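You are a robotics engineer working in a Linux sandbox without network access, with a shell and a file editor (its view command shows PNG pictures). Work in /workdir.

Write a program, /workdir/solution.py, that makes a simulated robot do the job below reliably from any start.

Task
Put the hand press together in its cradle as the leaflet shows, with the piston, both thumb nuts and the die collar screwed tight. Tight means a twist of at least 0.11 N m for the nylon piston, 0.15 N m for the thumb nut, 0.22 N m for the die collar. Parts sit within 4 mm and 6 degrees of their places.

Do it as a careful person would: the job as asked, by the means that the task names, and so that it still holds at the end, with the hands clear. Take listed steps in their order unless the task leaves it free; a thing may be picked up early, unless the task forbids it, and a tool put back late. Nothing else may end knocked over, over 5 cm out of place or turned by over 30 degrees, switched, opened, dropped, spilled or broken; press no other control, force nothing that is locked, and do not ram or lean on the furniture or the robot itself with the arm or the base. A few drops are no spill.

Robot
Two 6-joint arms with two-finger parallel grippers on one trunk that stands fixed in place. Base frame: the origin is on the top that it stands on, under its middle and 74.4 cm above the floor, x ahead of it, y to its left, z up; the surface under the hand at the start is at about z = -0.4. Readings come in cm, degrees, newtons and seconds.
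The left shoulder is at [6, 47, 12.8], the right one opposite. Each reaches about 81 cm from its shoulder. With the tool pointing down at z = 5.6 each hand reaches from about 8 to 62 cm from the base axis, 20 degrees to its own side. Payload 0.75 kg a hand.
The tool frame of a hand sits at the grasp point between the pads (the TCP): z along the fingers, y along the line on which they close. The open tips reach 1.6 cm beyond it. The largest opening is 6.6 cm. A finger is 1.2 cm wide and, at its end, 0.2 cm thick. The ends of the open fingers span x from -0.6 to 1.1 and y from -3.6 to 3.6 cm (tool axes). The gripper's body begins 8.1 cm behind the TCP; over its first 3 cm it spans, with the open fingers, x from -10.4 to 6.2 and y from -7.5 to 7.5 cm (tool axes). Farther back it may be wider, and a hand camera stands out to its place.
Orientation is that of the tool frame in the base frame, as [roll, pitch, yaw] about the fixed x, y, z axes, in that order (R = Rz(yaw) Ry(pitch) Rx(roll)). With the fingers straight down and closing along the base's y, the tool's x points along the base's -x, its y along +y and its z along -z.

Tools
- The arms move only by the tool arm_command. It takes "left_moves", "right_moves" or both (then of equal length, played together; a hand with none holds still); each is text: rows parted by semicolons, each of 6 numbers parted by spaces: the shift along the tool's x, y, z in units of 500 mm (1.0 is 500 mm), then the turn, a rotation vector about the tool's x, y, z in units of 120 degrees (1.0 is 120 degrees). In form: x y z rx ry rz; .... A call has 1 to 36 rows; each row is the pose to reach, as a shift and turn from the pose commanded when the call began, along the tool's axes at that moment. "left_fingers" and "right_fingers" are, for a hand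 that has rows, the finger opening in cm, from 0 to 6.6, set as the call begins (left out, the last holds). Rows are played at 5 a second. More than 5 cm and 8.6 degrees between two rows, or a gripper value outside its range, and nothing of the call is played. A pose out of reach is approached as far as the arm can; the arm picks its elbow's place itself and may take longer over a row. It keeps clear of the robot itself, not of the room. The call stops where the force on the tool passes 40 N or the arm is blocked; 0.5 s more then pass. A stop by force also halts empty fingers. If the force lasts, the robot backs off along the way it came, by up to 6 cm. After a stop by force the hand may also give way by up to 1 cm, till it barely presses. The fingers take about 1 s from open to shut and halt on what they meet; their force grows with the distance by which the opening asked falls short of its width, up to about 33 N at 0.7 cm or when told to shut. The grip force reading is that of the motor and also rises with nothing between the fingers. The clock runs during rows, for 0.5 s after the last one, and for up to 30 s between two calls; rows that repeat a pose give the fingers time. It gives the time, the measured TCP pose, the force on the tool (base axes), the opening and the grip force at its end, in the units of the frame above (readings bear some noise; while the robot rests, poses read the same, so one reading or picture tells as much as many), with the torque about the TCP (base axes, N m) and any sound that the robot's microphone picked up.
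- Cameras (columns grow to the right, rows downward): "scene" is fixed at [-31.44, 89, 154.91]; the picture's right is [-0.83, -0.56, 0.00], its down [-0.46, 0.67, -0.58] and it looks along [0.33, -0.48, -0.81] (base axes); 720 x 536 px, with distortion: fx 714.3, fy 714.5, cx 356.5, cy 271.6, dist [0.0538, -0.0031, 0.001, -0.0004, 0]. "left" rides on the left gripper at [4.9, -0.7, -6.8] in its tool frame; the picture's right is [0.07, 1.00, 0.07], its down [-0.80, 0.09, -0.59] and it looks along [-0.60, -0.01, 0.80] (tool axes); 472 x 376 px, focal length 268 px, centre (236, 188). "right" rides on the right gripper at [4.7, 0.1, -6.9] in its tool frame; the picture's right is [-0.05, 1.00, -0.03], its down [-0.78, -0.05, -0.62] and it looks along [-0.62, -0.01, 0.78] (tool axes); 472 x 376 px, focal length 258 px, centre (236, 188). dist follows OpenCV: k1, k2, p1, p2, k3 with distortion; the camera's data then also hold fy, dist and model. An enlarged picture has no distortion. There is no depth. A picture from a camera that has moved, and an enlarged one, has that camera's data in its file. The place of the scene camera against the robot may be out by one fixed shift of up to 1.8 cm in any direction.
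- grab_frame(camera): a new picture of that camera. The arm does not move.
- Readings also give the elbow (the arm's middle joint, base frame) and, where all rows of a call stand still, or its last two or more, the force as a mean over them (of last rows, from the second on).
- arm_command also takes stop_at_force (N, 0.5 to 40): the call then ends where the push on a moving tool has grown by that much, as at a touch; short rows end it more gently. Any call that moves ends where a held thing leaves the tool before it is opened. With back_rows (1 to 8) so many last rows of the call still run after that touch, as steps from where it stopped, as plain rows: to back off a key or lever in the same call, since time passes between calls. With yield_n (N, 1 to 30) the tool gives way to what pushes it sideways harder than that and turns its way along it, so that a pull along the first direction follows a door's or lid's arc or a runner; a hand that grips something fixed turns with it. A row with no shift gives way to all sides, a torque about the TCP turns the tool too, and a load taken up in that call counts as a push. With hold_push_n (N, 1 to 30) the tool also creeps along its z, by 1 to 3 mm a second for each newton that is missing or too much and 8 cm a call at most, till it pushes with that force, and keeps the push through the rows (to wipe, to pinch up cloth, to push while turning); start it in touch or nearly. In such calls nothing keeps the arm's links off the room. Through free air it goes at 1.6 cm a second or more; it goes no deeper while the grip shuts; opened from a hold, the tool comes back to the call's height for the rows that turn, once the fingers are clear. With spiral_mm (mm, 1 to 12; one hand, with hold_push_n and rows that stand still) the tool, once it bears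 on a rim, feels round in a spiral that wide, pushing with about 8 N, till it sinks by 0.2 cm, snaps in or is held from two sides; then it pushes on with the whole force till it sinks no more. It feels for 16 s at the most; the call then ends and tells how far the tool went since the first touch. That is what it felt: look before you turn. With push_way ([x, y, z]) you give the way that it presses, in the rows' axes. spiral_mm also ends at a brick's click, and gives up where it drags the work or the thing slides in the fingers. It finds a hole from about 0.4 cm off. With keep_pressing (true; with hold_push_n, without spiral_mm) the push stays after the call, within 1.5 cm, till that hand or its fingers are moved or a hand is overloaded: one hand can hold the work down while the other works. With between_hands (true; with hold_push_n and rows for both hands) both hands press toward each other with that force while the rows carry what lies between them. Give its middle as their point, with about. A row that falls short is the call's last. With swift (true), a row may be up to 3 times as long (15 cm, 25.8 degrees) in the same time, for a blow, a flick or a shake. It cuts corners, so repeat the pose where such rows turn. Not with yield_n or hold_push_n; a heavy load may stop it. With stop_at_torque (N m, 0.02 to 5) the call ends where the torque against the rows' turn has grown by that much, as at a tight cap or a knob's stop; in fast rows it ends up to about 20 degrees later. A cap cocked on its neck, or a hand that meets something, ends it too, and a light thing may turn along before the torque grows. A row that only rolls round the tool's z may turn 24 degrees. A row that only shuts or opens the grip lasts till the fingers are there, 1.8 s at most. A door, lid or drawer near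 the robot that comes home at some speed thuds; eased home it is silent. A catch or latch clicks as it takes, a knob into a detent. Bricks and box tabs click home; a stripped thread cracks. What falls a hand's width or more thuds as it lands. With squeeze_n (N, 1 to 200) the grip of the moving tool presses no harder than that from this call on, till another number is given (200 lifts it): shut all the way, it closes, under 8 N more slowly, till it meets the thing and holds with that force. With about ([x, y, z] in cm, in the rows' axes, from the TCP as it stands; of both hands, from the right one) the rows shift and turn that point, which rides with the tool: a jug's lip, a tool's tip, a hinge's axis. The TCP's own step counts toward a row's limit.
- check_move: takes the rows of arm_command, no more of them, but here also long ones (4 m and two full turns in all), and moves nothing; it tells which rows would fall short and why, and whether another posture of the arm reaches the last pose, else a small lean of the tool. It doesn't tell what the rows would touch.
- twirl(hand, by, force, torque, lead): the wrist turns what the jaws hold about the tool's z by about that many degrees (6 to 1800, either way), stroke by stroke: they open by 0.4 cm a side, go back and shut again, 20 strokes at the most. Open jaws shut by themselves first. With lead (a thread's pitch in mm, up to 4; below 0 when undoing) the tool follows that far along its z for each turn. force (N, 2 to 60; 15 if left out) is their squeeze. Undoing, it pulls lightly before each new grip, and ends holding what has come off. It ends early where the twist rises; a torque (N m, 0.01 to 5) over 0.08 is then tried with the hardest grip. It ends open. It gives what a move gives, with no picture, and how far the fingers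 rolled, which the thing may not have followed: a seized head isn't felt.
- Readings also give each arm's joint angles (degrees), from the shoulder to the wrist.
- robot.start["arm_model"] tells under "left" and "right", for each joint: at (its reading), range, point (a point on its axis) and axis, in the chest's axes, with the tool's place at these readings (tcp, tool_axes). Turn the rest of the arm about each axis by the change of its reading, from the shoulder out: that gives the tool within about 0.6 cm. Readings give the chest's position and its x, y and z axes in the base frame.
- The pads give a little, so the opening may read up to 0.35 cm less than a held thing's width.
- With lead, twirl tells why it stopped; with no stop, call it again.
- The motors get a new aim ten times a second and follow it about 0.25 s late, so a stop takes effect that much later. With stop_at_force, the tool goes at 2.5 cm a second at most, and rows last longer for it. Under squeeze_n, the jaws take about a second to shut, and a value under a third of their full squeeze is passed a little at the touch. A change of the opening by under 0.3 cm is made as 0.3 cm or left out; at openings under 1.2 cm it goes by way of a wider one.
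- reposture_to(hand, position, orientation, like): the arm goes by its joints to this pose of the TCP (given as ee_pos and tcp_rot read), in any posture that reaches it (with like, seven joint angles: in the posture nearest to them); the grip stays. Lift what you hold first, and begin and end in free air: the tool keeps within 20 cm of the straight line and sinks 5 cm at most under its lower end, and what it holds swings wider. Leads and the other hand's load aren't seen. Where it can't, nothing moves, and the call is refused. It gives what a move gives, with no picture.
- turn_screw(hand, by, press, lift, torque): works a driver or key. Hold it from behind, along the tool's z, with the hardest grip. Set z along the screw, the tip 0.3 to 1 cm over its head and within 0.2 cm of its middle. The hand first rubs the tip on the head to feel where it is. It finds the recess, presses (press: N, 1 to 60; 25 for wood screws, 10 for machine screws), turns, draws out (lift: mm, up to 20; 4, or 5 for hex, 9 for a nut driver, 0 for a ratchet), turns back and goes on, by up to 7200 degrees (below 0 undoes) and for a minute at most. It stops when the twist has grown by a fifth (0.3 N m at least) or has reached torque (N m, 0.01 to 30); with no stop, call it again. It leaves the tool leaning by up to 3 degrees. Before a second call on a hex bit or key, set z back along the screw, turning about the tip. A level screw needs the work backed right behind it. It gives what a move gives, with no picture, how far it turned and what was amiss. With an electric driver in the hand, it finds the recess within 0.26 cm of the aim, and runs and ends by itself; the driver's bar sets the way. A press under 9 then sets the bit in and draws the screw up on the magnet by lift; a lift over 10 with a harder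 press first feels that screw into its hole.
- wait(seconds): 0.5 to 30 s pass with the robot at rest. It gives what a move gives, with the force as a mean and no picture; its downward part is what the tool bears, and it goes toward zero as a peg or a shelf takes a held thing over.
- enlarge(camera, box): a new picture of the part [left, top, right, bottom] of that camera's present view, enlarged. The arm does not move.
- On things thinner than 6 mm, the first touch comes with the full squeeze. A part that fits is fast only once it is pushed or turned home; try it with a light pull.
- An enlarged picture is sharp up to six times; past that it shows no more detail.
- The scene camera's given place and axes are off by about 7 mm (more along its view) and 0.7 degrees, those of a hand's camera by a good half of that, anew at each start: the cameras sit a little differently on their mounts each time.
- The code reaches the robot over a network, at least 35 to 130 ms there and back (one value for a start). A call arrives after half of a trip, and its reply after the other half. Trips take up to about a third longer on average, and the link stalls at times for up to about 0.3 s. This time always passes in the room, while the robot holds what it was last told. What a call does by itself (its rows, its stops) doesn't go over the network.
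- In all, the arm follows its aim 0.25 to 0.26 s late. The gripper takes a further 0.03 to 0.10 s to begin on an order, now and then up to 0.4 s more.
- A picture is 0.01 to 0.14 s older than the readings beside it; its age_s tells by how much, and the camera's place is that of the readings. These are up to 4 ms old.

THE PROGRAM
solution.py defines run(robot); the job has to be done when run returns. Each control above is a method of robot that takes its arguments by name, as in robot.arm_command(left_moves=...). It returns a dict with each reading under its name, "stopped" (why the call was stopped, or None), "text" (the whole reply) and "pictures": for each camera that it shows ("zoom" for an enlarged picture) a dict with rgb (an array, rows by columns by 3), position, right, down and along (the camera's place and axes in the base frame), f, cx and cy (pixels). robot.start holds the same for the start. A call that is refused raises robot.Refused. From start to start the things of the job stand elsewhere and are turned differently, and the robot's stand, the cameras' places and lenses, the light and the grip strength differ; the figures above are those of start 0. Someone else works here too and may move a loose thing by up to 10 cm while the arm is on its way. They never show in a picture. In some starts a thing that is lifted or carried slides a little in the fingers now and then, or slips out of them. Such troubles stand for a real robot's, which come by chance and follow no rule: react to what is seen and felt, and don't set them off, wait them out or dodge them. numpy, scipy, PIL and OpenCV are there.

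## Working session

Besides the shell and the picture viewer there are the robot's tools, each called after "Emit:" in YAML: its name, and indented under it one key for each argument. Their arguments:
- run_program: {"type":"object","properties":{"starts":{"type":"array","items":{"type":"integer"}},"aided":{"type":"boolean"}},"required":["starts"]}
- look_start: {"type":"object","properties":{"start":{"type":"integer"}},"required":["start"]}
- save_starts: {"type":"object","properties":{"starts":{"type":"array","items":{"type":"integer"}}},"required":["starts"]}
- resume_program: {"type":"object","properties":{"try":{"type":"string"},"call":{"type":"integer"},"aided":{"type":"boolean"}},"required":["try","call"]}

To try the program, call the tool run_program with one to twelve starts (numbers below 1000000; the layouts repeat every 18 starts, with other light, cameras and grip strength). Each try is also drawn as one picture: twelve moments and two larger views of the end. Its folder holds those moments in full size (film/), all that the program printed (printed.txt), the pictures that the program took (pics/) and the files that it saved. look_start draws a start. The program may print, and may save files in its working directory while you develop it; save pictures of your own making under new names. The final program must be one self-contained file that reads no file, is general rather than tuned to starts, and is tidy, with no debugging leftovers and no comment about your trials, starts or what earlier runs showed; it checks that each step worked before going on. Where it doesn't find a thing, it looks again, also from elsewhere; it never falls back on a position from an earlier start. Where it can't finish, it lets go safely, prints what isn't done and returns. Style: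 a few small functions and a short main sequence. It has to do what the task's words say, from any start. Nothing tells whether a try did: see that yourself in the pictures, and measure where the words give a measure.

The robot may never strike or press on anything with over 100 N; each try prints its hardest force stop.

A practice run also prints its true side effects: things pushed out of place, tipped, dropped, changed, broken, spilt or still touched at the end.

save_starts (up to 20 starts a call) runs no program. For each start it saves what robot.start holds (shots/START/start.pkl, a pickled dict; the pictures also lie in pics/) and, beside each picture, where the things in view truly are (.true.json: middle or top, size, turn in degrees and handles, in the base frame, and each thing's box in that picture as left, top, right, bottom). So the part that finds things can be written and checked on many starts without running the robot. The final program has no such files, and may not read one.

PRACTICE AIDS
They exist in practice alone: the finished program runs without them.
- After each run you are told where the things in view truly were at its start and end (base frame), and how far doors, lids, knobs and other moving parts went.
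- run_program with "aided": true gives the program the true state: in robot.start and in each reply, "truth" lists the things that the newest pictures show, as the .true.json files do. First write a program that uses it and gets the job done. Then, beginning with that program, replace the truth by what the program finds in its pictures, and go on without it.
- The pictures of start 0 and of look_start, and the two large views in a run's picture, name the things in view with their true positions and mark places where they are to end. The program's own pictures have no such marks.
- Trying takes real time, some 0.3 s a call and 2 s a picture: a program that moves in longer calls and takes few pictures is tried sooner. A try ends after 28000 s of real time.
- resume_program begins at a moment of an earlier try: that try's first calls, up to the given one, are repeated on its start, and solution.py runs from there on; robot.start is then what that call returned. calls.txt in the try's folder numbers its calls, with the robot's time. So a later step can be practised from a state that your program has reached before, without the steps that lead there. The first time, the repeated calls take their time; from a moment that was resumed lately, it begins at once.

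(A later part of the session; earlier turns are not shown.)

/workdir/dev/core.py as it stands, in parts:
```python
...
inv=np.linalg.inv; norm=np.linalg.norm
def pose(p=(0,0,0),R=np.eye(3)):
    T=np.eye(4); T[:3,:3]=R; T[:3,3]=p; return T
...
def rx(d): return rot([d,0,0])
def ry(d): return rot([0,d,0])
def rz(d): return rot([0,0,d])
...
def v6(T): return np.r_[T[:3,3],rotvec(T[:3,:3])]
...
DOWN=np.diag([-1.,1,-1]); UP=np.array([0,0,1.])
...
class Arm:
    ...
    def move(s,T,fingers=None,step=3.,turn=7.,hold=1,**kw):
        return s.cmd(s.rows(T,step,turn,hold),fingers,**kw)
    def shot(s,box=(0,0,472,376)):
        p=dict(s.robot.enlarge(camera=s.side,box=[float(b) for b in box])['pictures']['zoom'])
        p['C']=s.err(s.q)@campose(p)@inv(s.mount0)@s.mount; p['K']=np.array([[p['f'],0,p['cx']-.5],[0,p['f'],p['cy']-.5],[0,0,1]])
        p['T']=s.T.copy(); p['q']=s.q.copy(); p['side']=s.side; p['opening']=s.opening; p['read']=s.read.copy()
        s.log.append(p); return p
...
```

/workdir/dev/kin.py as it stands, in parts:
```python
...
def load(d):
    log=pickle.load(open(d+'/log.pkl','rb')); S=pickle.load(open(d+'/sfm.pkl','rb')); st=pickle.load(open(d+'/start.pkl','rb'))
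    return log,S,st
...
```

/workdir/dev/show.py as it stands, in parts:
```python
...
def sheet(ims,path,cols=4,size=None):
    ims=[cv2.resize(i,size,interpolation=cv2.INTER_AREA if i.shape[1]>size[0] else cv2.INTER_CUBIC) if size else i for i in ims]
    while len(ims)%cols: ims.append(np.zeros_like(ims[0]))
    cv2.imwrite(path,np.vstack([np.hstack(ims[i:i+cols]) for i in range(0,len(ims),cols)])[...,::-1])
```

View /workdir/pics/a.png

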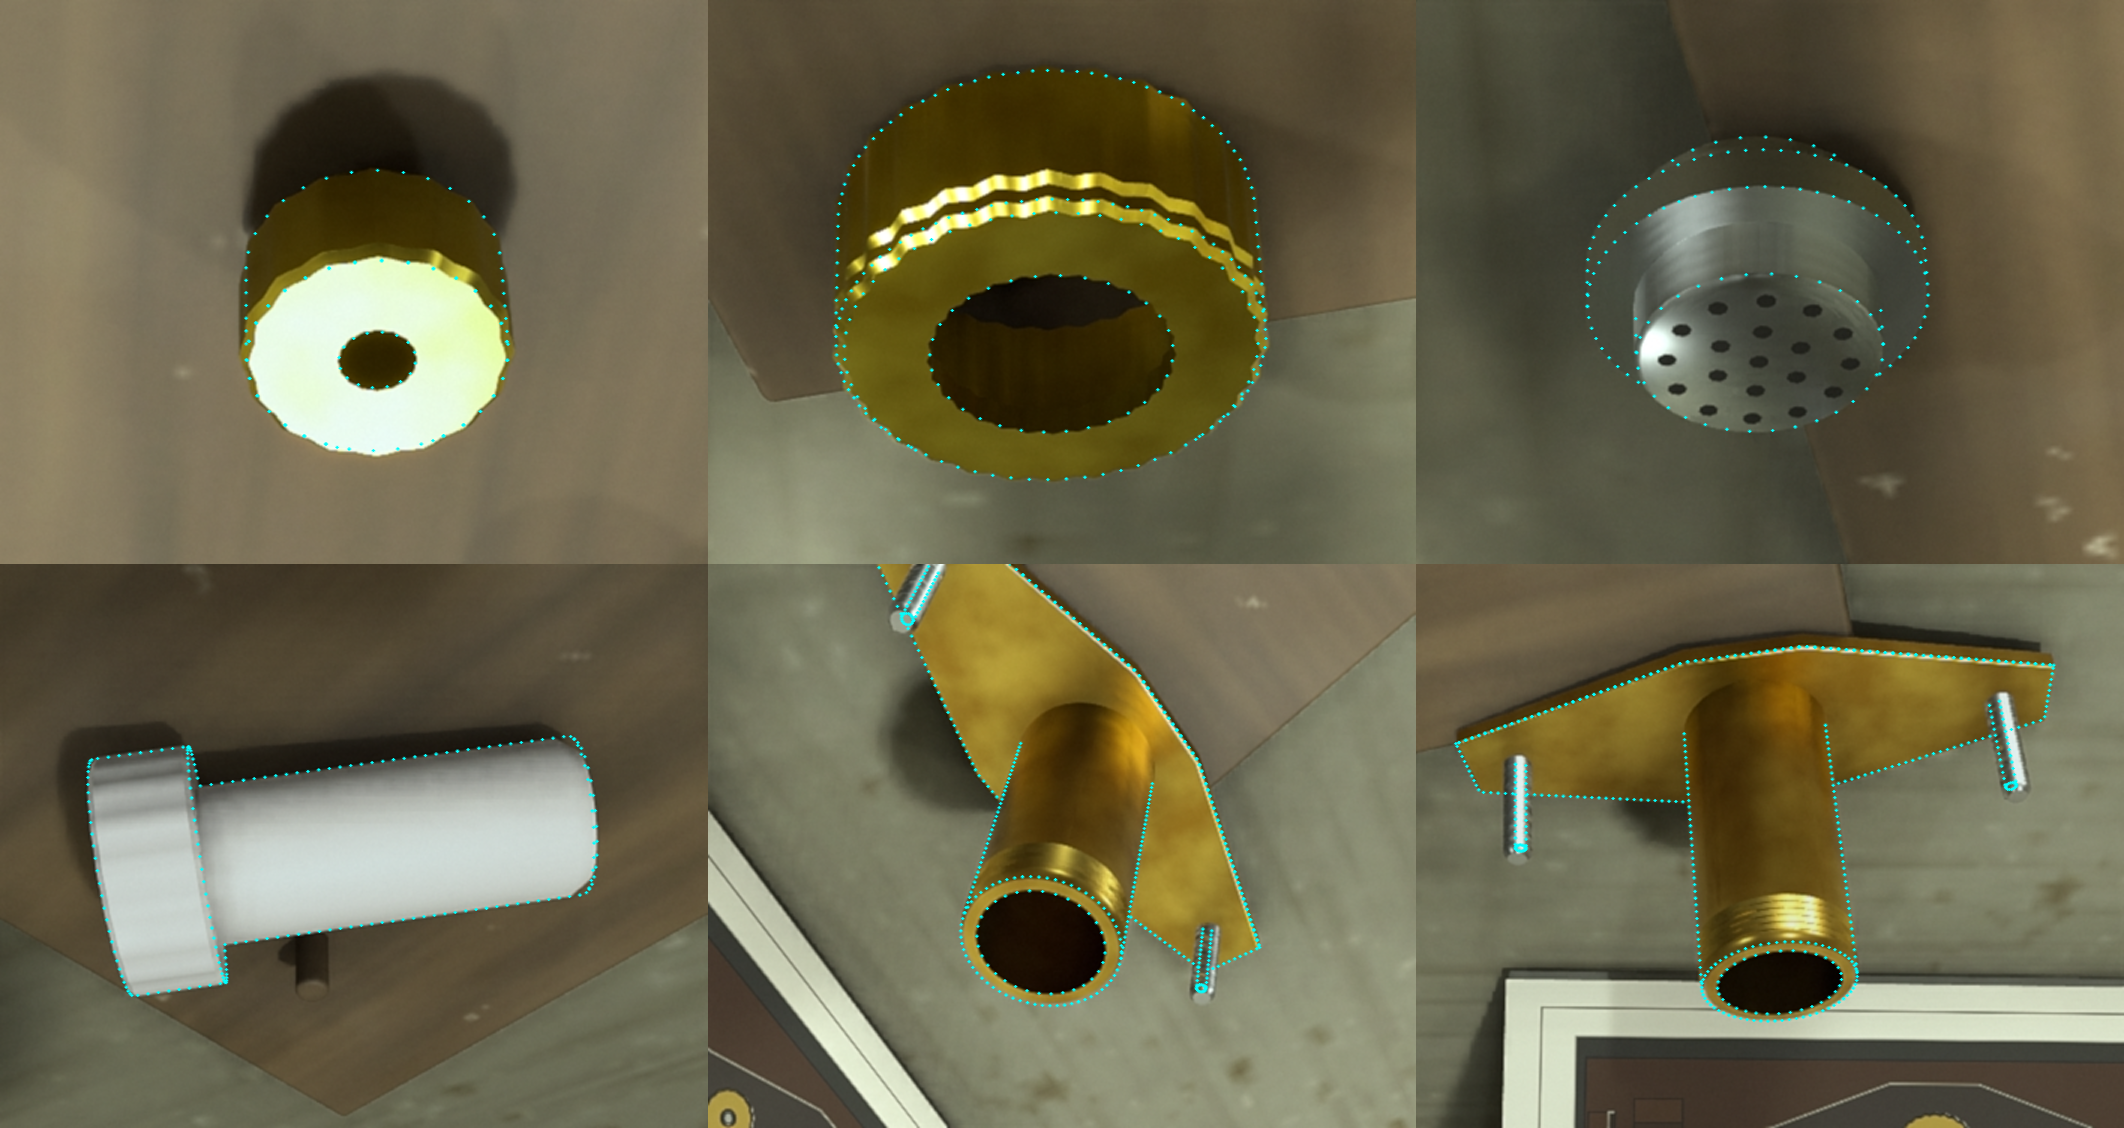

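View /workdir/pics/b.png

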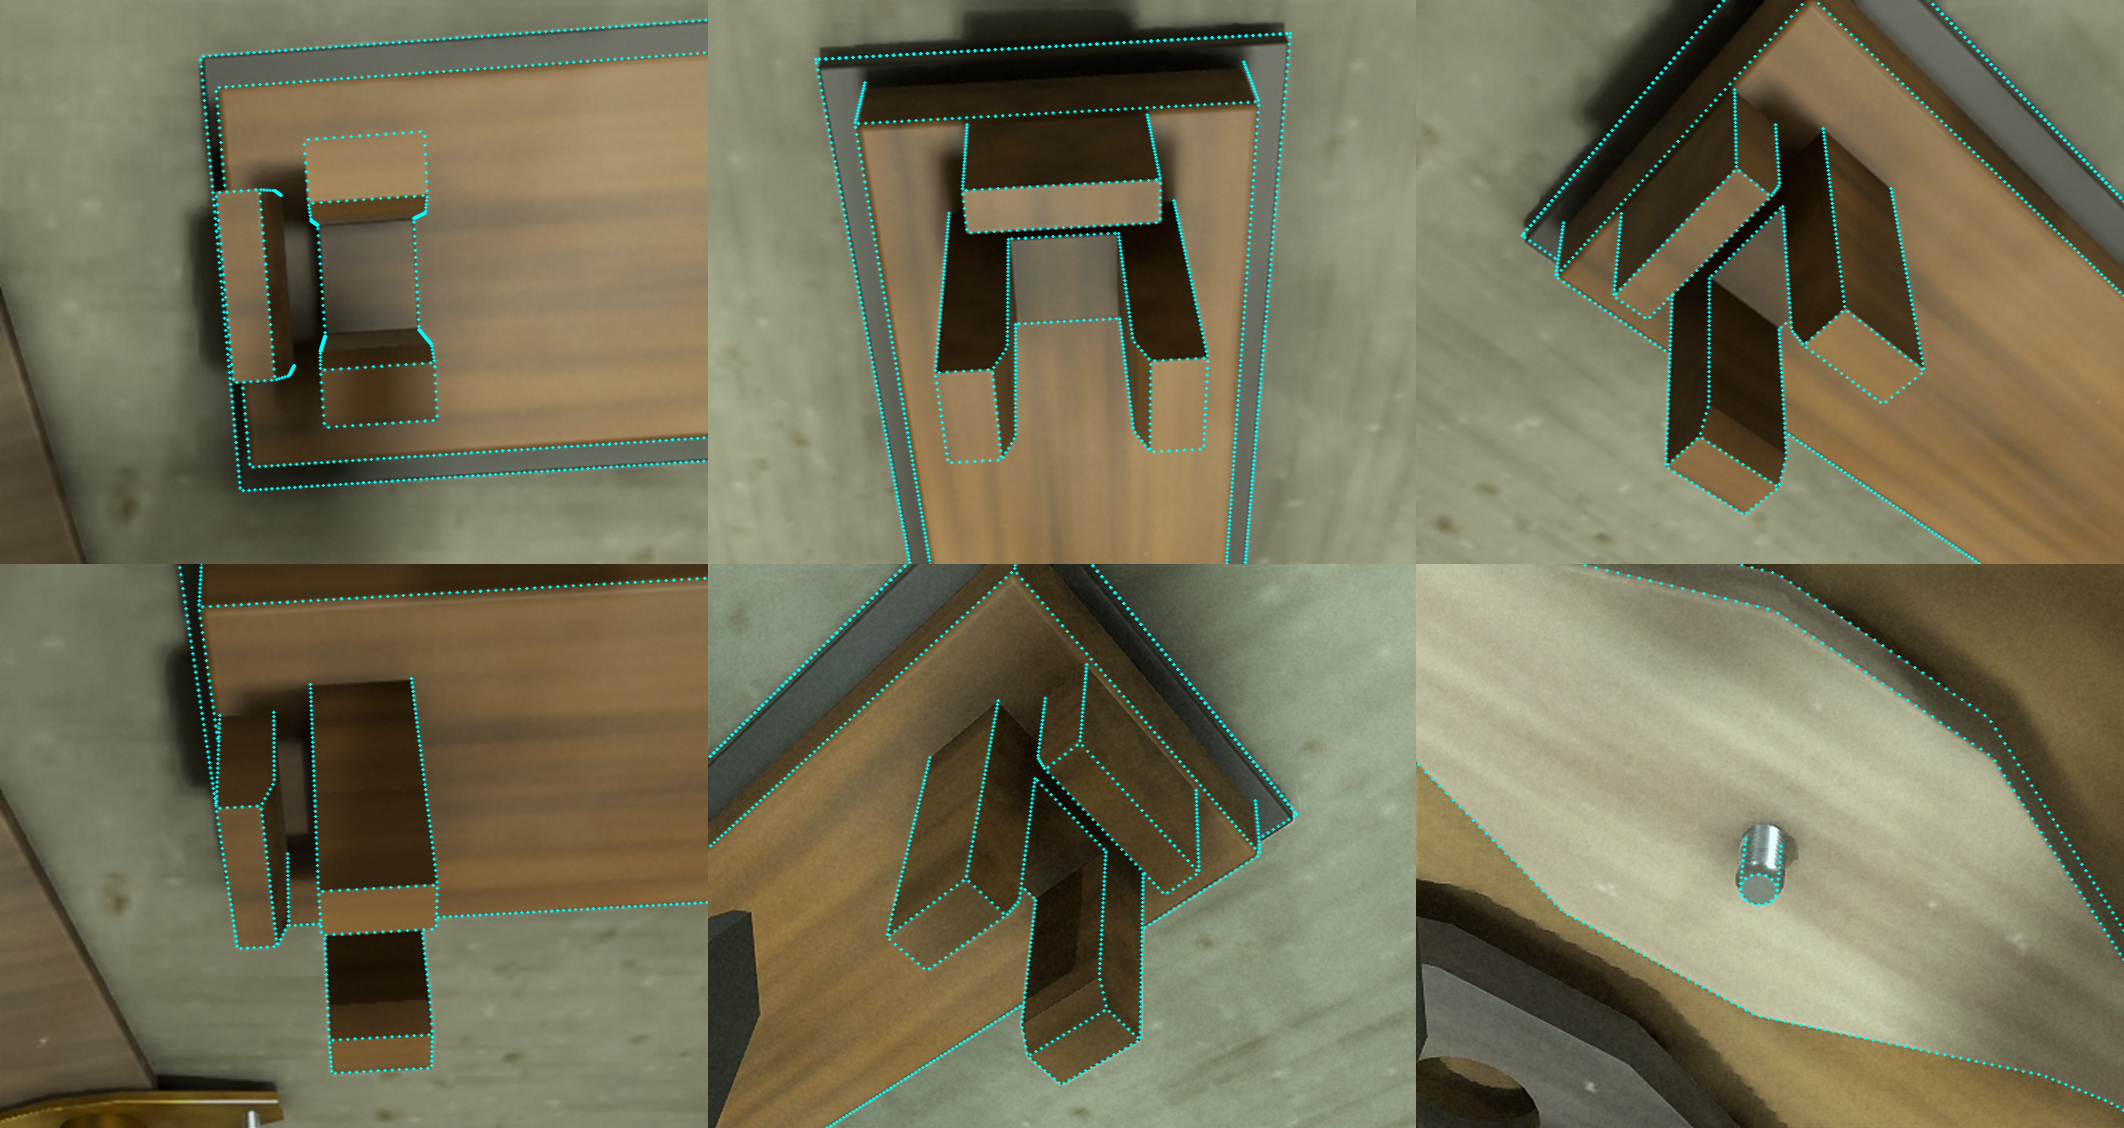

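```bash
cd /workdir
cat > solution.py <<'EOF'
import sys; sys.path.insert(0,'/workdir/dev')
from core import *
SURVEY=[(22,62,25,-20,0,12),(36,60,19,45,12,0),(40,47,24,-40,-12,10),(27,44,18,70,0,-12),(24,40,27,0,15,15),(38,32,18,-10,-15,-10),
 (30,28,26,-75,0,10),(19,24,20,10,-15,0),(33,16,24,50,12,8),(27,10,18,-80,15,-10),(18,8,24,-10,0,12),(26,0,19,30,-12,0),(33,6,20,-35,10,-15),(30,20,22,100,0,0)]
def mosaic(arm):
    t=[[arm.shot((i*236,j*188,i*236+236,j*188+188)) for i in (0,1)] for j in (0,1)]
    p=dict(t[0][0]); p['rgb']=np.vstack([np.hstack([a['rgb'] for a in row]) for row in t]); return p
def run(robot):
    R=Arm(robot,'right'); L=Arm(robot,'left'); log=[]
    L.move(pose([24,62,26],DOWN))
    for A,sg in ((R,-1),(L,1)):
        for x,y,z,yaw,roll,pitch in SURVEY:
            T=pose([x,sg*y,z],rz(sg*yaw)@rx(roll*sg)@ry(pitch)@DOWN)
            r=A.move(T,hold=2,step=4,turn=8)
            if r['stopped'] or norm(A.T[:3,3]-T[:3,3])>1.5: print(A.side,x,y,r['stopped'],v6(inv(T)@A.T))
            log.append(mosaic(A))
        A.move(pose([24,sg*62,26],DOWN))
    pickle.dump((robot.start,log),open('log.pkl','wb'))
EOF
df -h /workdir | tail -1
```

```text
/dev/vda        252G  2.1G   80G   3% /
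```

Emit:
run_program:
  starts: [108,109,110,111,112,113,114,115,116]
  aided: true

```text
start 108: the program ran to its end; ended at 116 s after 143 calls; force stops 0; side effects: none; picture: runs/007_start108/film.png
truly, at the start (base frame, cm): pale press bar middle [28.2, 40.1, 3.0], turned 90.0 degrees; brass barrel middle [44.0, -22.4, 3.2], turned -86.0 degrees; dark press bar middle [37.1, 38.8, 2.3], turned -90.0 degrees; steel die middle [24.0, -32.3, 1.1], turned -36.0 degrees; nylon piston middle [38.6, -38.0, 1.7], turned 60.0 degrees; thumb nut middle [32.4, -30.2, 1.1], turned 130.0 degrees; thumb nut middle [26.9, -25.8, 1.1], turned -135.0 degrees; die collar middle [29.5, -43.7, 1.2], turned -104.0 degrees; press cradle middle [28.6, -1.7, 4.1], turned -90.0 degrees; ribbed bar board middle [32.0, 39.4, 0.7], turned -97.0 degrees; brass parts board middle [34.2, -33.4, 0.7], turned -80.0 degrees; hand press leaflet middle [62.0, -9.2, 12.9], turned -95.0 degrees
truly, at the end (base frame, cm): pale press bar middle [28.2, 40.1, 3.0], turned 90.0 degrees; brass barrel middle [44.0, -22.4, 3.2], turned -86.0 degrees; dark press bar middle [37.1, 38.8, 2.3], turned -90.0 degrees; steel die middle [24.0, -32.3, 1.1], turned -36.0 degrees; nylon piston middle [38.6, -38.0, 1.7], turned 60.0 degrees; thumb nut middle [32.4, -30.2, 1.1], turned 130.0 degrees; thumb nut middle [26.9, -25.8, 1.1], turned -135.0 degrees; die collar middle [29.5, -43.7, 1.2], turned -104.0 degrees; pink food colour bottle middle [39.2, -86.6, 40.2], turned -94.0 degrees; ribbed bar board middle [32.0, 39.4, 0.7], turned -97.0 degrees; brass parts board middle [34.2, -33.4, 0.7], turned -80.0 degrees

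start 109: the program ran to its end; ended at 111 s after 143 calls; force stops 0; side effects: none; picture: runs/007_start109/film.png
truly, at the start (base frame, cm): pale press bar middle [30.8, 41.9, 3.0], turned 75.0 degrees; brass barrel middle [37.7, -17.8, 4.1], turned 38.0 degrees; dark press bar middle [40.7, 35.6, 2.4], turned 77.0 degrees; steel die middle [25.2, -34.8, 1.5], turned 40.0 degrees; nylon piston middle [31.3, -35.2, 2.2], turned -142.0 degrees; thumb nut middle [20.8, -24.5, 1.5], turned 76.0 degrees; thumb nut middle [19.1, -34.0, 1.5], turned 139.0 degrees; die collar middle [38.8, -35.4, 1.4], turned 57.0 degrees; ribbed bar board middle [36.4, 39.1, 0.8], turned -116.0 degrees; press cradle middle [26.0, 4.4, 4.8], turned -98.0 degrees; brass parts board middle [28.4, -28.3, 1.1], turned -98.0 degrees; hand press leaflet middle [59.5, 3.4, 13.1], turned -101.0 degrees
truly, at the end (base frame, cm): pale press bar middle [30.8, 41.9, 3.0], turned 75.0 degrees; brass barrel middle [37.7, -17.8, 4.1], turned 38.0 degrees; dark press bar middle [40.7, 35.6, 2.4], turned 77.0 degrees; steel die middle [25.2, -34.8, 1.5], turned 40.0 degrees; nylon piston middle [31.3, -35.2, 2.2], turned -142.0 degrees; thumb nut middle [20.8, -24.5, 1.5], turned 76.0 degrees; thumb nut middle [19.1, -34.0, 1.5], turned 139.0 degrees; die collar middle [38.8, -35.4, 1.4], turned 57.0 degrees; ribbed bar board middle [36.4, 39.1, 0.8], turned -116.0 degrees; brass parts board middle [28.4, -28.3, 1.1], turned -98.0 degrees

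start 110: the program ran to its end; ended at 107 s after 143 calls; force stops 0; side effects: none; picture: runs/007_start110/film.png
truly, at the start (base frame, cm): pale press bar middle [16.9, 24.3, 3.2], turned 78.0 degrees; brass barrel middle [43.5, -33.6, 3.8], turned -54.0 degrees; dark press bar middle [26.9, 21.6, 2.5], turned 73.0 degrees; steel die middle [49.5, -56.7, 0.7], turned 147.0 degrees; nylon piston middle [43.0, -50.7, 2.1], turned -71.0 degrees; thumb nut middle [27.5, -34.5, 0.7], turned -27.0 degrees; thumb nut middle [49.1, -44.9, 1.4], turned -118.0 degrees; die collar middle [34.3, -43.0, 1.5], turned -64.0 degrees; press cradle middle [26.8, -14.7, 4.5], turned -81.0 degrees; ribbed bar board middle [21.4, 21.5, 0.9], turned -105.0 degrees; hand press leaflet middle [58.6, -4.2, 13.2], turned -86.0 degrees; brass parts board middle [40.8, -43.5, 1.1], turned -82.0 degrees
truly, at the end (base frame, cm): pale press bar middle [16.9, 24.3, 3.2], turned 78.0 degrees; brass barrel middle [43.5, -33.6, 3.8], turned -54.0 degrees; dark press bar middle [26.9, 21.6, 2.5], turned 73.0 degrees; steel die middle [49.5, -56.7, 0.7], turned 147.0 degrees; nylon piston middle [43.0, -50.7, 2.1], turned -71.0 degrees; thumb nut middle [27.5, -34.5, 0.7], turned -27.0 degrees; thumb nut middle [49.1, -44.9, 1.4], turned -118.0 degrees; die collar middle [34.3, -43.0, 1.5], turned -64.0 degrees; brass parts board middle [40.8, -43.5, 1.1], turned -82.0 degrees

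start 111: the program ran to its end; ended at 110 s after 143 calls; force stops 0; side effects: none; picture: runs/007_start111/film.png
truly, at the start (base frame, cm): pale press bar middle [22.8, 28.0, 2.9], turned 84.0 degrees; brass barrel middle [44.8, -48.2, 3.6], turned 96.0 degrees; dark press bar middle [33.3, 26.8, 2.3], turned 66.0 degrees; steel die middle [26.7, -42.0, 1.2], turned 116.0 degrees; nylon piston middle [30.2, -33.6, 1.9], turned -28.0 degrees; thumb nut middle [33.4, -40.7, 1.2], turned 132.0 degrees; thumb nut middle [36.3, -32.2, 1.2], turned 148.0 degrees; die collar middle [46.6, -34.6, 1.0], turned -124.0 degrees; press cradle middle [32.7, -10.6, 4.3], turned -93.0 degrees; ribbed bar board middle [28.1, 27.4, 0.7], turned -96.0 degrees; brass parts board middle [35.8, -41.6, 0.9], turned -83.0 degrees; hand press leaflet middle [64.0, -5.2, 13.0], turned -89.0 degrees
truly, at the end (base frame, cm): pale press bar middle [22.8, 28.0, 2.9], turned 84.0 degrees; brass barrel middle [44.8, -48.2, 3.6], turned 96.0 degrees; dark press bar middle [33.3, 26.8, 2.3], turned 66.0 degrees; steel die middle [26.7, -42.0, 1.2], turned 116.0 degrees; nylon piston middle [30.2, -33.6, 1.9], turned -28.0 degrees; thumb nut middle [33.4, -40.7, 1.2], turned 132.0 degrees; thumb nut middle [36.3, -32.2, 1.2], turned 148.0 degrees; die collar middle [46.6, -34.6, 1.0], turned -124.0 degrees; brass parts board middle [35.8, -41.6, 0.9], turned -83.0 degrees; ribbed bar board middle [28.1, 27.4, 0.7], turned -96.0 degrees

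start 112: the program ran to its end; ended at 107 s after 143 calls; force stops 0; side effects: none; picture: runs/007_start112/film.png
truly, at the start (base frame, cm): pale press bar middle [22.8, 17.0, 3.2], turned 103.0 degrees; brass barrel middle [43.5, -46.8, 3.8], turned -25.0 degrees; dark press bar middle [33.6, 19.2, 2.6], turned 107.0 degrees; steel die middle [50.2, -51.9, 1.5], turned 25.0 degrees; nylon piston middle [34.8, -55.8, 2.1], turned 0.0 degrees; thumb nut middle [42.7, -36.8, 0.7], turned -74.0 degrees; thumb nut middle [40.2, -55.9, 1.5], turned -118.0 degrees; die collar middle [55.6, -56.7, 1.5], turned -145.0 degrees; press cradle middle [30.8, -20.8, 4.4], turned -75.0 degrees; ribbed bar board middle [27.7, 18.1, 1.0], turned -77.0 degrees; brass parts board middle [42.7, -55.4, 1.1], turned -45.0 degrees; hand press leaflet middle [61.3, -11.6, 13.2], turned -78.0 degrees
truly, at the end (base frame, cm): pale press bar middle [22.8, 17.0, 3.2], turned 103.0 degrees; brass barrel middle [43.5, -46.8, 3.8], turned -25.0 degrees; dark press bar middle [33.6, 19.2, 2.6], turned 107.0 degrees; steel die middle [50.2, -51.9, 1.5], turned 25.0 degrees; nylon piston middle [34.8, -55.8, 2.1], turned 0.0 degrees; thumb nut middle [42.7, -36.8, 0.7], turned -74.0 degrees; thumb nut middle [40.2, -55.9, 1.5], turned -118.0 degrees; die collar middle [55.6, -56.7, 1.5], turned -145.0 degrees; brass parts board middle [42.7, -55.4, 1.1], turned -45.0 degrees

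start 113: the program ran to its end; ended at 103 s after 143 calls; force stops 1, the hardest at 40 N; side effects: none; picture: runs/007_start113/film.png
truly, at the start (base frame, cm): pale press bar middle [26.3, 48.0, 2.7], turned 96.0 degrees; brass barrel middle [31.7, -29.6, 3.7], turned -5.0 degrees; dark press bar middle [35.9, 46.5, 2.0], turned 90.0 degrees; steel die middle [35.4, -13.6, 1.1], turned -171.0 degrees; nylon piston middle [44.3, -33.2, 1.5], turned 28.0 degrees; thumb nut middle [27.4, -13.5, 1.1], turned 152.0 degrees; thumb nut middle [42.2, -14.4, 1.1], turned 48.0 degrees; die collar middle [44.1, -18.1, 1.2], turned -113.0 degrees; press cradle middle [25.7, 9.9, 4.4], turned -87.0 degrees; brass parts board middle [34.8, -23.6, 0.7], turned -99.0 degrees; hand press leaflet middle [59.7, 4.1, 12.8], turned -91.0 degrees; ribbed bar board middle [30.4, 47.4, 0.5], turned -99.0 degrees
truly, at the end (base frame, cm): pale press bar middle [26.3, 48.0, 2.7], turned 96.0 degrees; brass barrel middle [31.7, -29.6, 3.7], turned -5.0 degrees; dark press bar middle [35.9, 46.5, 2.0], turned 90.0 degrees; steel die middle [35.4, -13.6, 1.1], turned -171.0 degrees; nylon piston middle [44.3, -33.2, 1.5], turned 28.0 degrees; thumb nut middle [27.4, -13.5, 1.1], turned 152.0 degrees; thumb nut middle [42.2, -14.4, 1.1], turned 48.0 degrees; die collar middle [44.1, -18.1, 1.2], turned -113.0 degrees; ribbed bar board middle [30.4, 47.4, 0.5], turned -99.0 degrees
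right 36 60 stopped in row 10 (right hand): the force on the tool passed its limit at 40 N (the readings are from after the stop); the commanded pose is now the measured one [  2.09   1.13  -1.15  -1.09  -0.17 -17.7 ]

start 114: the program ran to its end; ended at 112 s after 143 calls; force stops 0; side effects: none; picture: runs/007_start114/film.png
truly, at the start (base frame, cm): pale press bar middle [20.8, 16.0, 2.5], turned 126.0 degrees; brass barrel middle [40.6, -40.2, 3.0], turned -109.0 degrees; dark press bar middle [29.8, 22.5, 1.9], turned -54.0 degrees; steel die middle [32.1, -38.7, 0.6], turned 43.0 degrees; nylon piston middle [34.7, -53.9, 0.9], turned 121.0 degrees; thumb nut middle [49.5, -35.4, 0.6], turned 123.0 degrees; thumb nut middle [37.3, -61.4, -0.2], turned -77.0 degrees; die collar middle [45.0, -55.3, 0.7], turned 39.0 degrees; press cradle middle [29.9, -17.3, 3.6], turned -80.0 degrees; ribbed bar board middle [24.9, 19.0, 0.2], turned -54.0 degrees; brass parts board middle [42.6, -45.6, 0.2], turned -80.0 degrees; hand press leaflet middle [61.5, -15.2, 12.4], turned -81.0 degrees
truly, at the end (base frame, cm): pale press bar middle [20.8, 16.0, 2.5], turned 126.0 degrees; brass barrel middle [40.6, -40.2, 3.0], turned -109.0 degrees; dark press bar middle [29.8, 22.5, 1.9], turned -54.0 degrees; steel die middle [32.1, -38.7, 0.6], turned 43.0 degrees; nylon piston middle [34.7, -53.9, 0.9], turned 121.0 degrees; thumb nut middle [49.5, -35.4, 0.6], turned 123.0 degrees; thumb nut middle [37.3, -61.4, -0.2], turned -77.0 degrees; die collar middle [45.0, -55.3, 0.7], turned 39.0 degrees; brass parts board middle [42.6, -45.6, 0.2], turned -80.0 degrees

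start 115: the program ran to its end; ended at 103 s after 143 calls; force stops 0; side effects: none; picture: runs/007_start115/film.png
truly, at the start (base frame, cm): pale press bar middle [30.0, 40.1, 3.4], turned 91.0 degrees; brass barrel middle [40.1, -19.6, 3.9], turned -90.0 degrees; dark press bar middle [39.0, 38.4, 2.7], turned -99.0 degrees; steel die middle [35.1, -41.3, 1.6], turned -177.0 degrees; nylon piston middle [46.5, -29.3, 2.2], turned -106.0 degrees; thumb nut middle [48.4, -35.3, 1.6], turned 176.0 degrees; thumb nut middle [45.6, -38.9, 1.6], turned 7.0 degrees; die collar middle [48.1, -42.8, 1.6], turned 48.0 degrees; press cradle middle [29.3, -1.8, 4.7], turned -89.0 degrees; hand press leaflet middle [61.0, 1.7, 13.3], turned -85.0 degrees; ribbed bar board middle [34.0, 39.3, 1.0], turned -99.0 degrees; brass parts board middle [38.7, -34.0, 1.2], turned -78.0 degrees
truly, at the end (base frame, cm): pale press bar middle [30.0, 40.1, 3.4], turned 91.0 degrees; brass barrel middle [40.1, -19.6, 3.9], turned -90.0 degrees; dark press bar middle [39.0, 38.4, 2.7], turned -99.0 degrees; steel die middle [35.1, -41.3, 1.6], turned -177.0 degrees; nylon piston middle [46.5, -29.3, 2.2], turned -106.0 degrees; thumb nut middle [45.6, -38.9, 1.6], turned 7.0 degrees; die collar middle [48.1, -42.8, 1.6], turned 48.0 degrees; ribbed bar board middle [34.0, 39.3, 1.0], turned -99.0 degrees; brass parts board middle [38.7, -34.0, 1.2], turned -78.0 degrees

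start 116: the program ran to its end; ended at 101 s after 143 calls; force stops 0; side effects: none; picture: runs/007_start116/film.png
truly, at the start (base frame, cm): pale press bar middle [26.6, 45.6, 3.2], turned 80.0 degrees; brass barrel middle [39.6, -19.6, 3.9], turned 116.0 degrees; dark press bar middle [39.1, 42.0, 2.6], turned 102.0 degrees; steel die middle [44.8, -14.1, 1.2], turned 140.0 degrees; nylon piston middle [25.6, -37.2, 1.3], turned -79.0 degrees; thumb nut middle [29.2, -15.6, 1.5], turned 170.0 degrees; thumb nut middle [32.1, -25.6, 1.5], turned -47.0 degrees; die collar middle [31.0, -36.0, 0.8], turned 103.0 degrees; press cradle middle [25.0, 8.2, 4.6], turned -87.0 degrees; brass parts board middle [34.4, -21.7, 1.1], turned -87.0 degrees; hand press leaflet middle [57.6, 3.4, 13.3], turned -90.0 degrees; ribbed bar board middle [32.1, 43.9, 1.0], turned -91.0 degrees
truly, at the end (base frame, cm): pale press bar middle [26.6, 45.6, 3.2], turned 80.0 degrees; brass barrel middle [39.6, -19.6, 3.9], turned 116.0 degrees; dark press bar middle [39.1, 42.0, 2.6], turned 102.0 degrees; steel die middle [44.8, -14.1, 1.2], turned 140.0 degrees; nylon piston middle [25.6, -37.2, 1.3], turned -79.0 degrees; thumb nut middle [29.2, -15.6, 1.5], turned 170.0 degrees; thumb nut middle [32.1, -25.6, 1.5], turned -47.0 degrees; die collar middle [31.0, -36.0, 0.8], turned 103.0 degrees; ribbed bar board middle [32.1, 43.9, 1.0], turned -91.0 degrees
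right 36 60 None [ 0.97  1.63 -0.55 -0.09  0.48 -6.95]
right 40 47 None [ 1.33 -2.45 -0.3   1.21 -0.95  7.14]
```

```bash
cd /workdir; ls runs/007_start113/film; cd dev; python3 -c "
from core import *; from show import *
ims=[]
for s in (113,116):
    st,L=pickle.load(open(f'../runs/007_start{s}/log.pkl','rb'))
    ims+=[cv2.resize(a,(640,500),interpolation=cv2.INTER_AREA) for a in (cv2.imread(sorted(__import__('glob').glob(f'../runs/007_start{s}/film/*'))[1])[...,::-1],L[0]['rgb'],L[1]['rgb'])]
sheet(ims,'../pics/a.png',3)"
```

```text
00_0s.png
01_13s.png
02_20s.png
03_32s.png
04_40s.png
05_50s.png
06_56s.png
07_69s.png
08_75s.png
09_89s.png
10_94s.png
11_103s.png
```

View /workdir/pics/a.png

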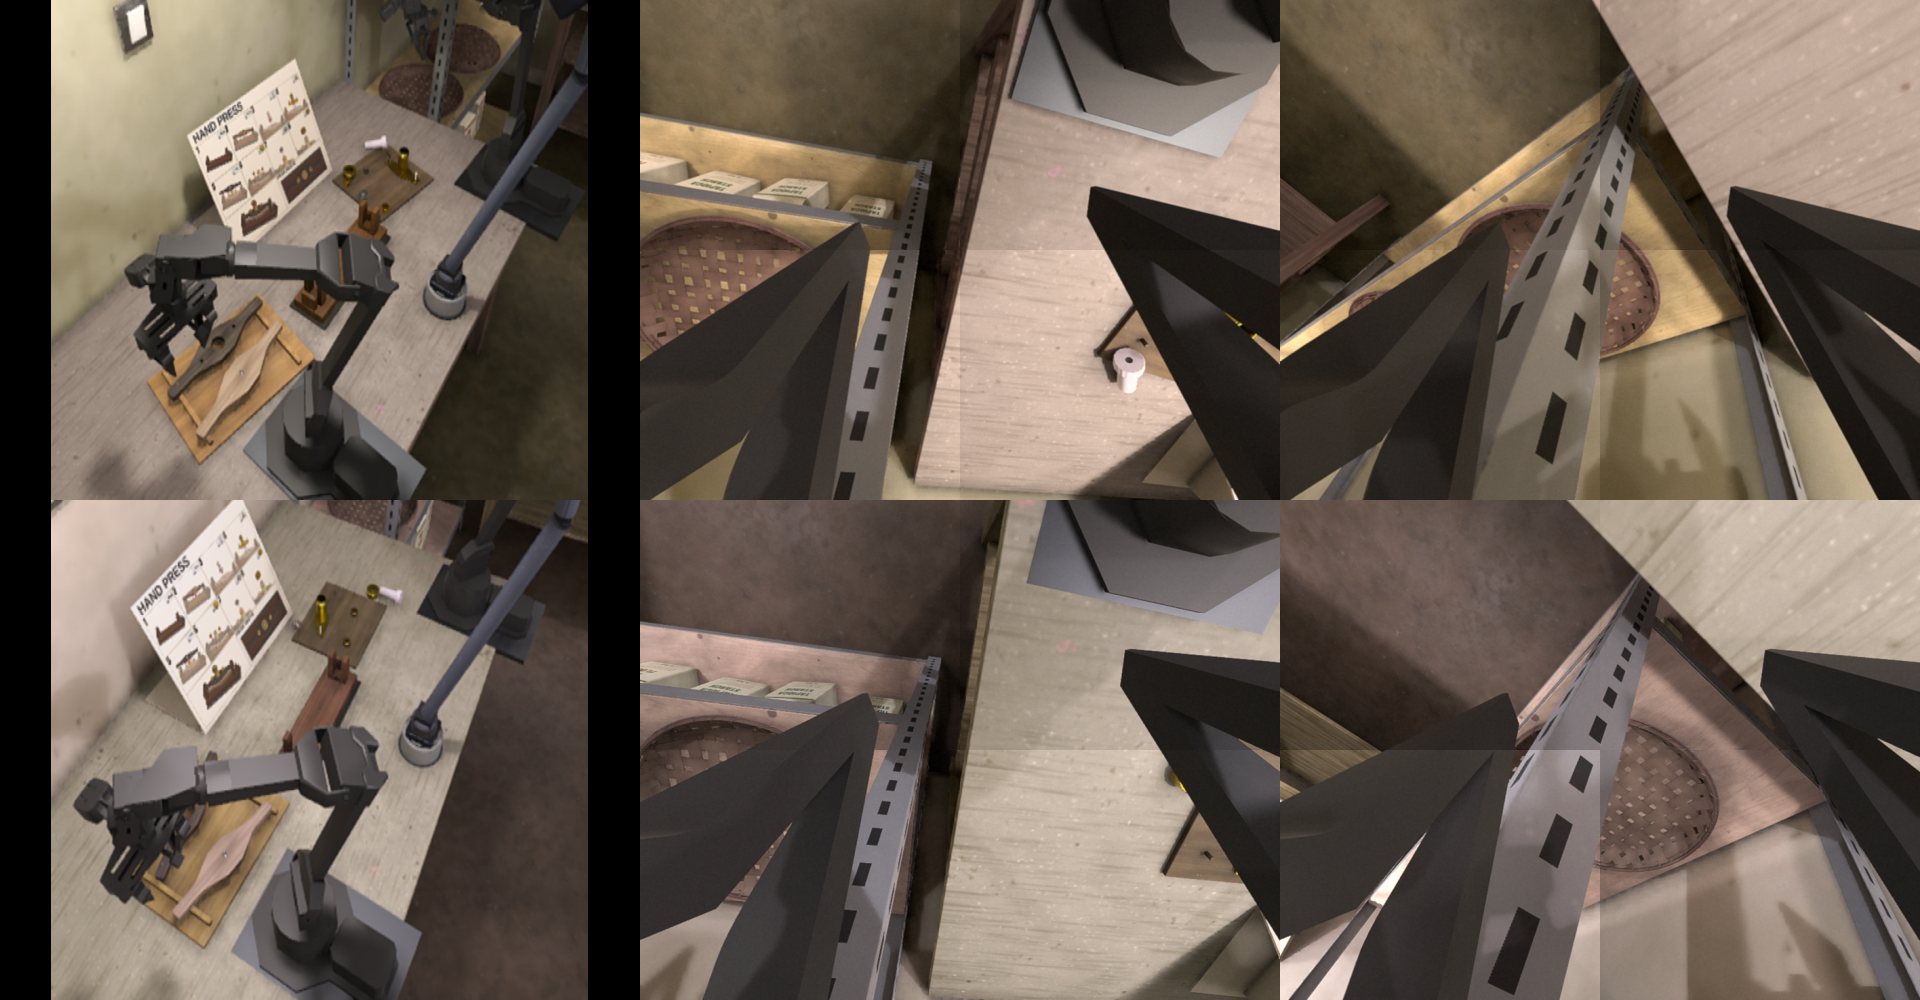

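```bash
cd /workdir
python3 - <<'EOF'
s=open('solution.py').read()
a=s.index('SURVEY='); b=s.index('def mosaic')
s=s[:a]+'''SURVEY=[(24,45,25,30,0,12),(33,45,19,60,12,0),(42,46,24,-20,-12,5),(40,42,20,45,0,-12),(27,40,18,-60,0,-12),(22,36,27,0,15,15),(38,32,18,-10,-15,-10),
 (30,28,26,-75,0,10),(19,24,20,10,-15,0),(33,16,24,50,12,8),(27,10,18,-80,15,-10),(18,8,24,-10,0,12),(26,0,19,30,-12,0),(33,6,20,-35,10,-15),(30,20,22,100,0,0)]
'''+s[b:]
s=s.replace('[24,62,26]','[24,44,26]').replace('sg*62','sg*44')
open('solution.py','w').write(s)
EOF
```

```text
(no output)
```

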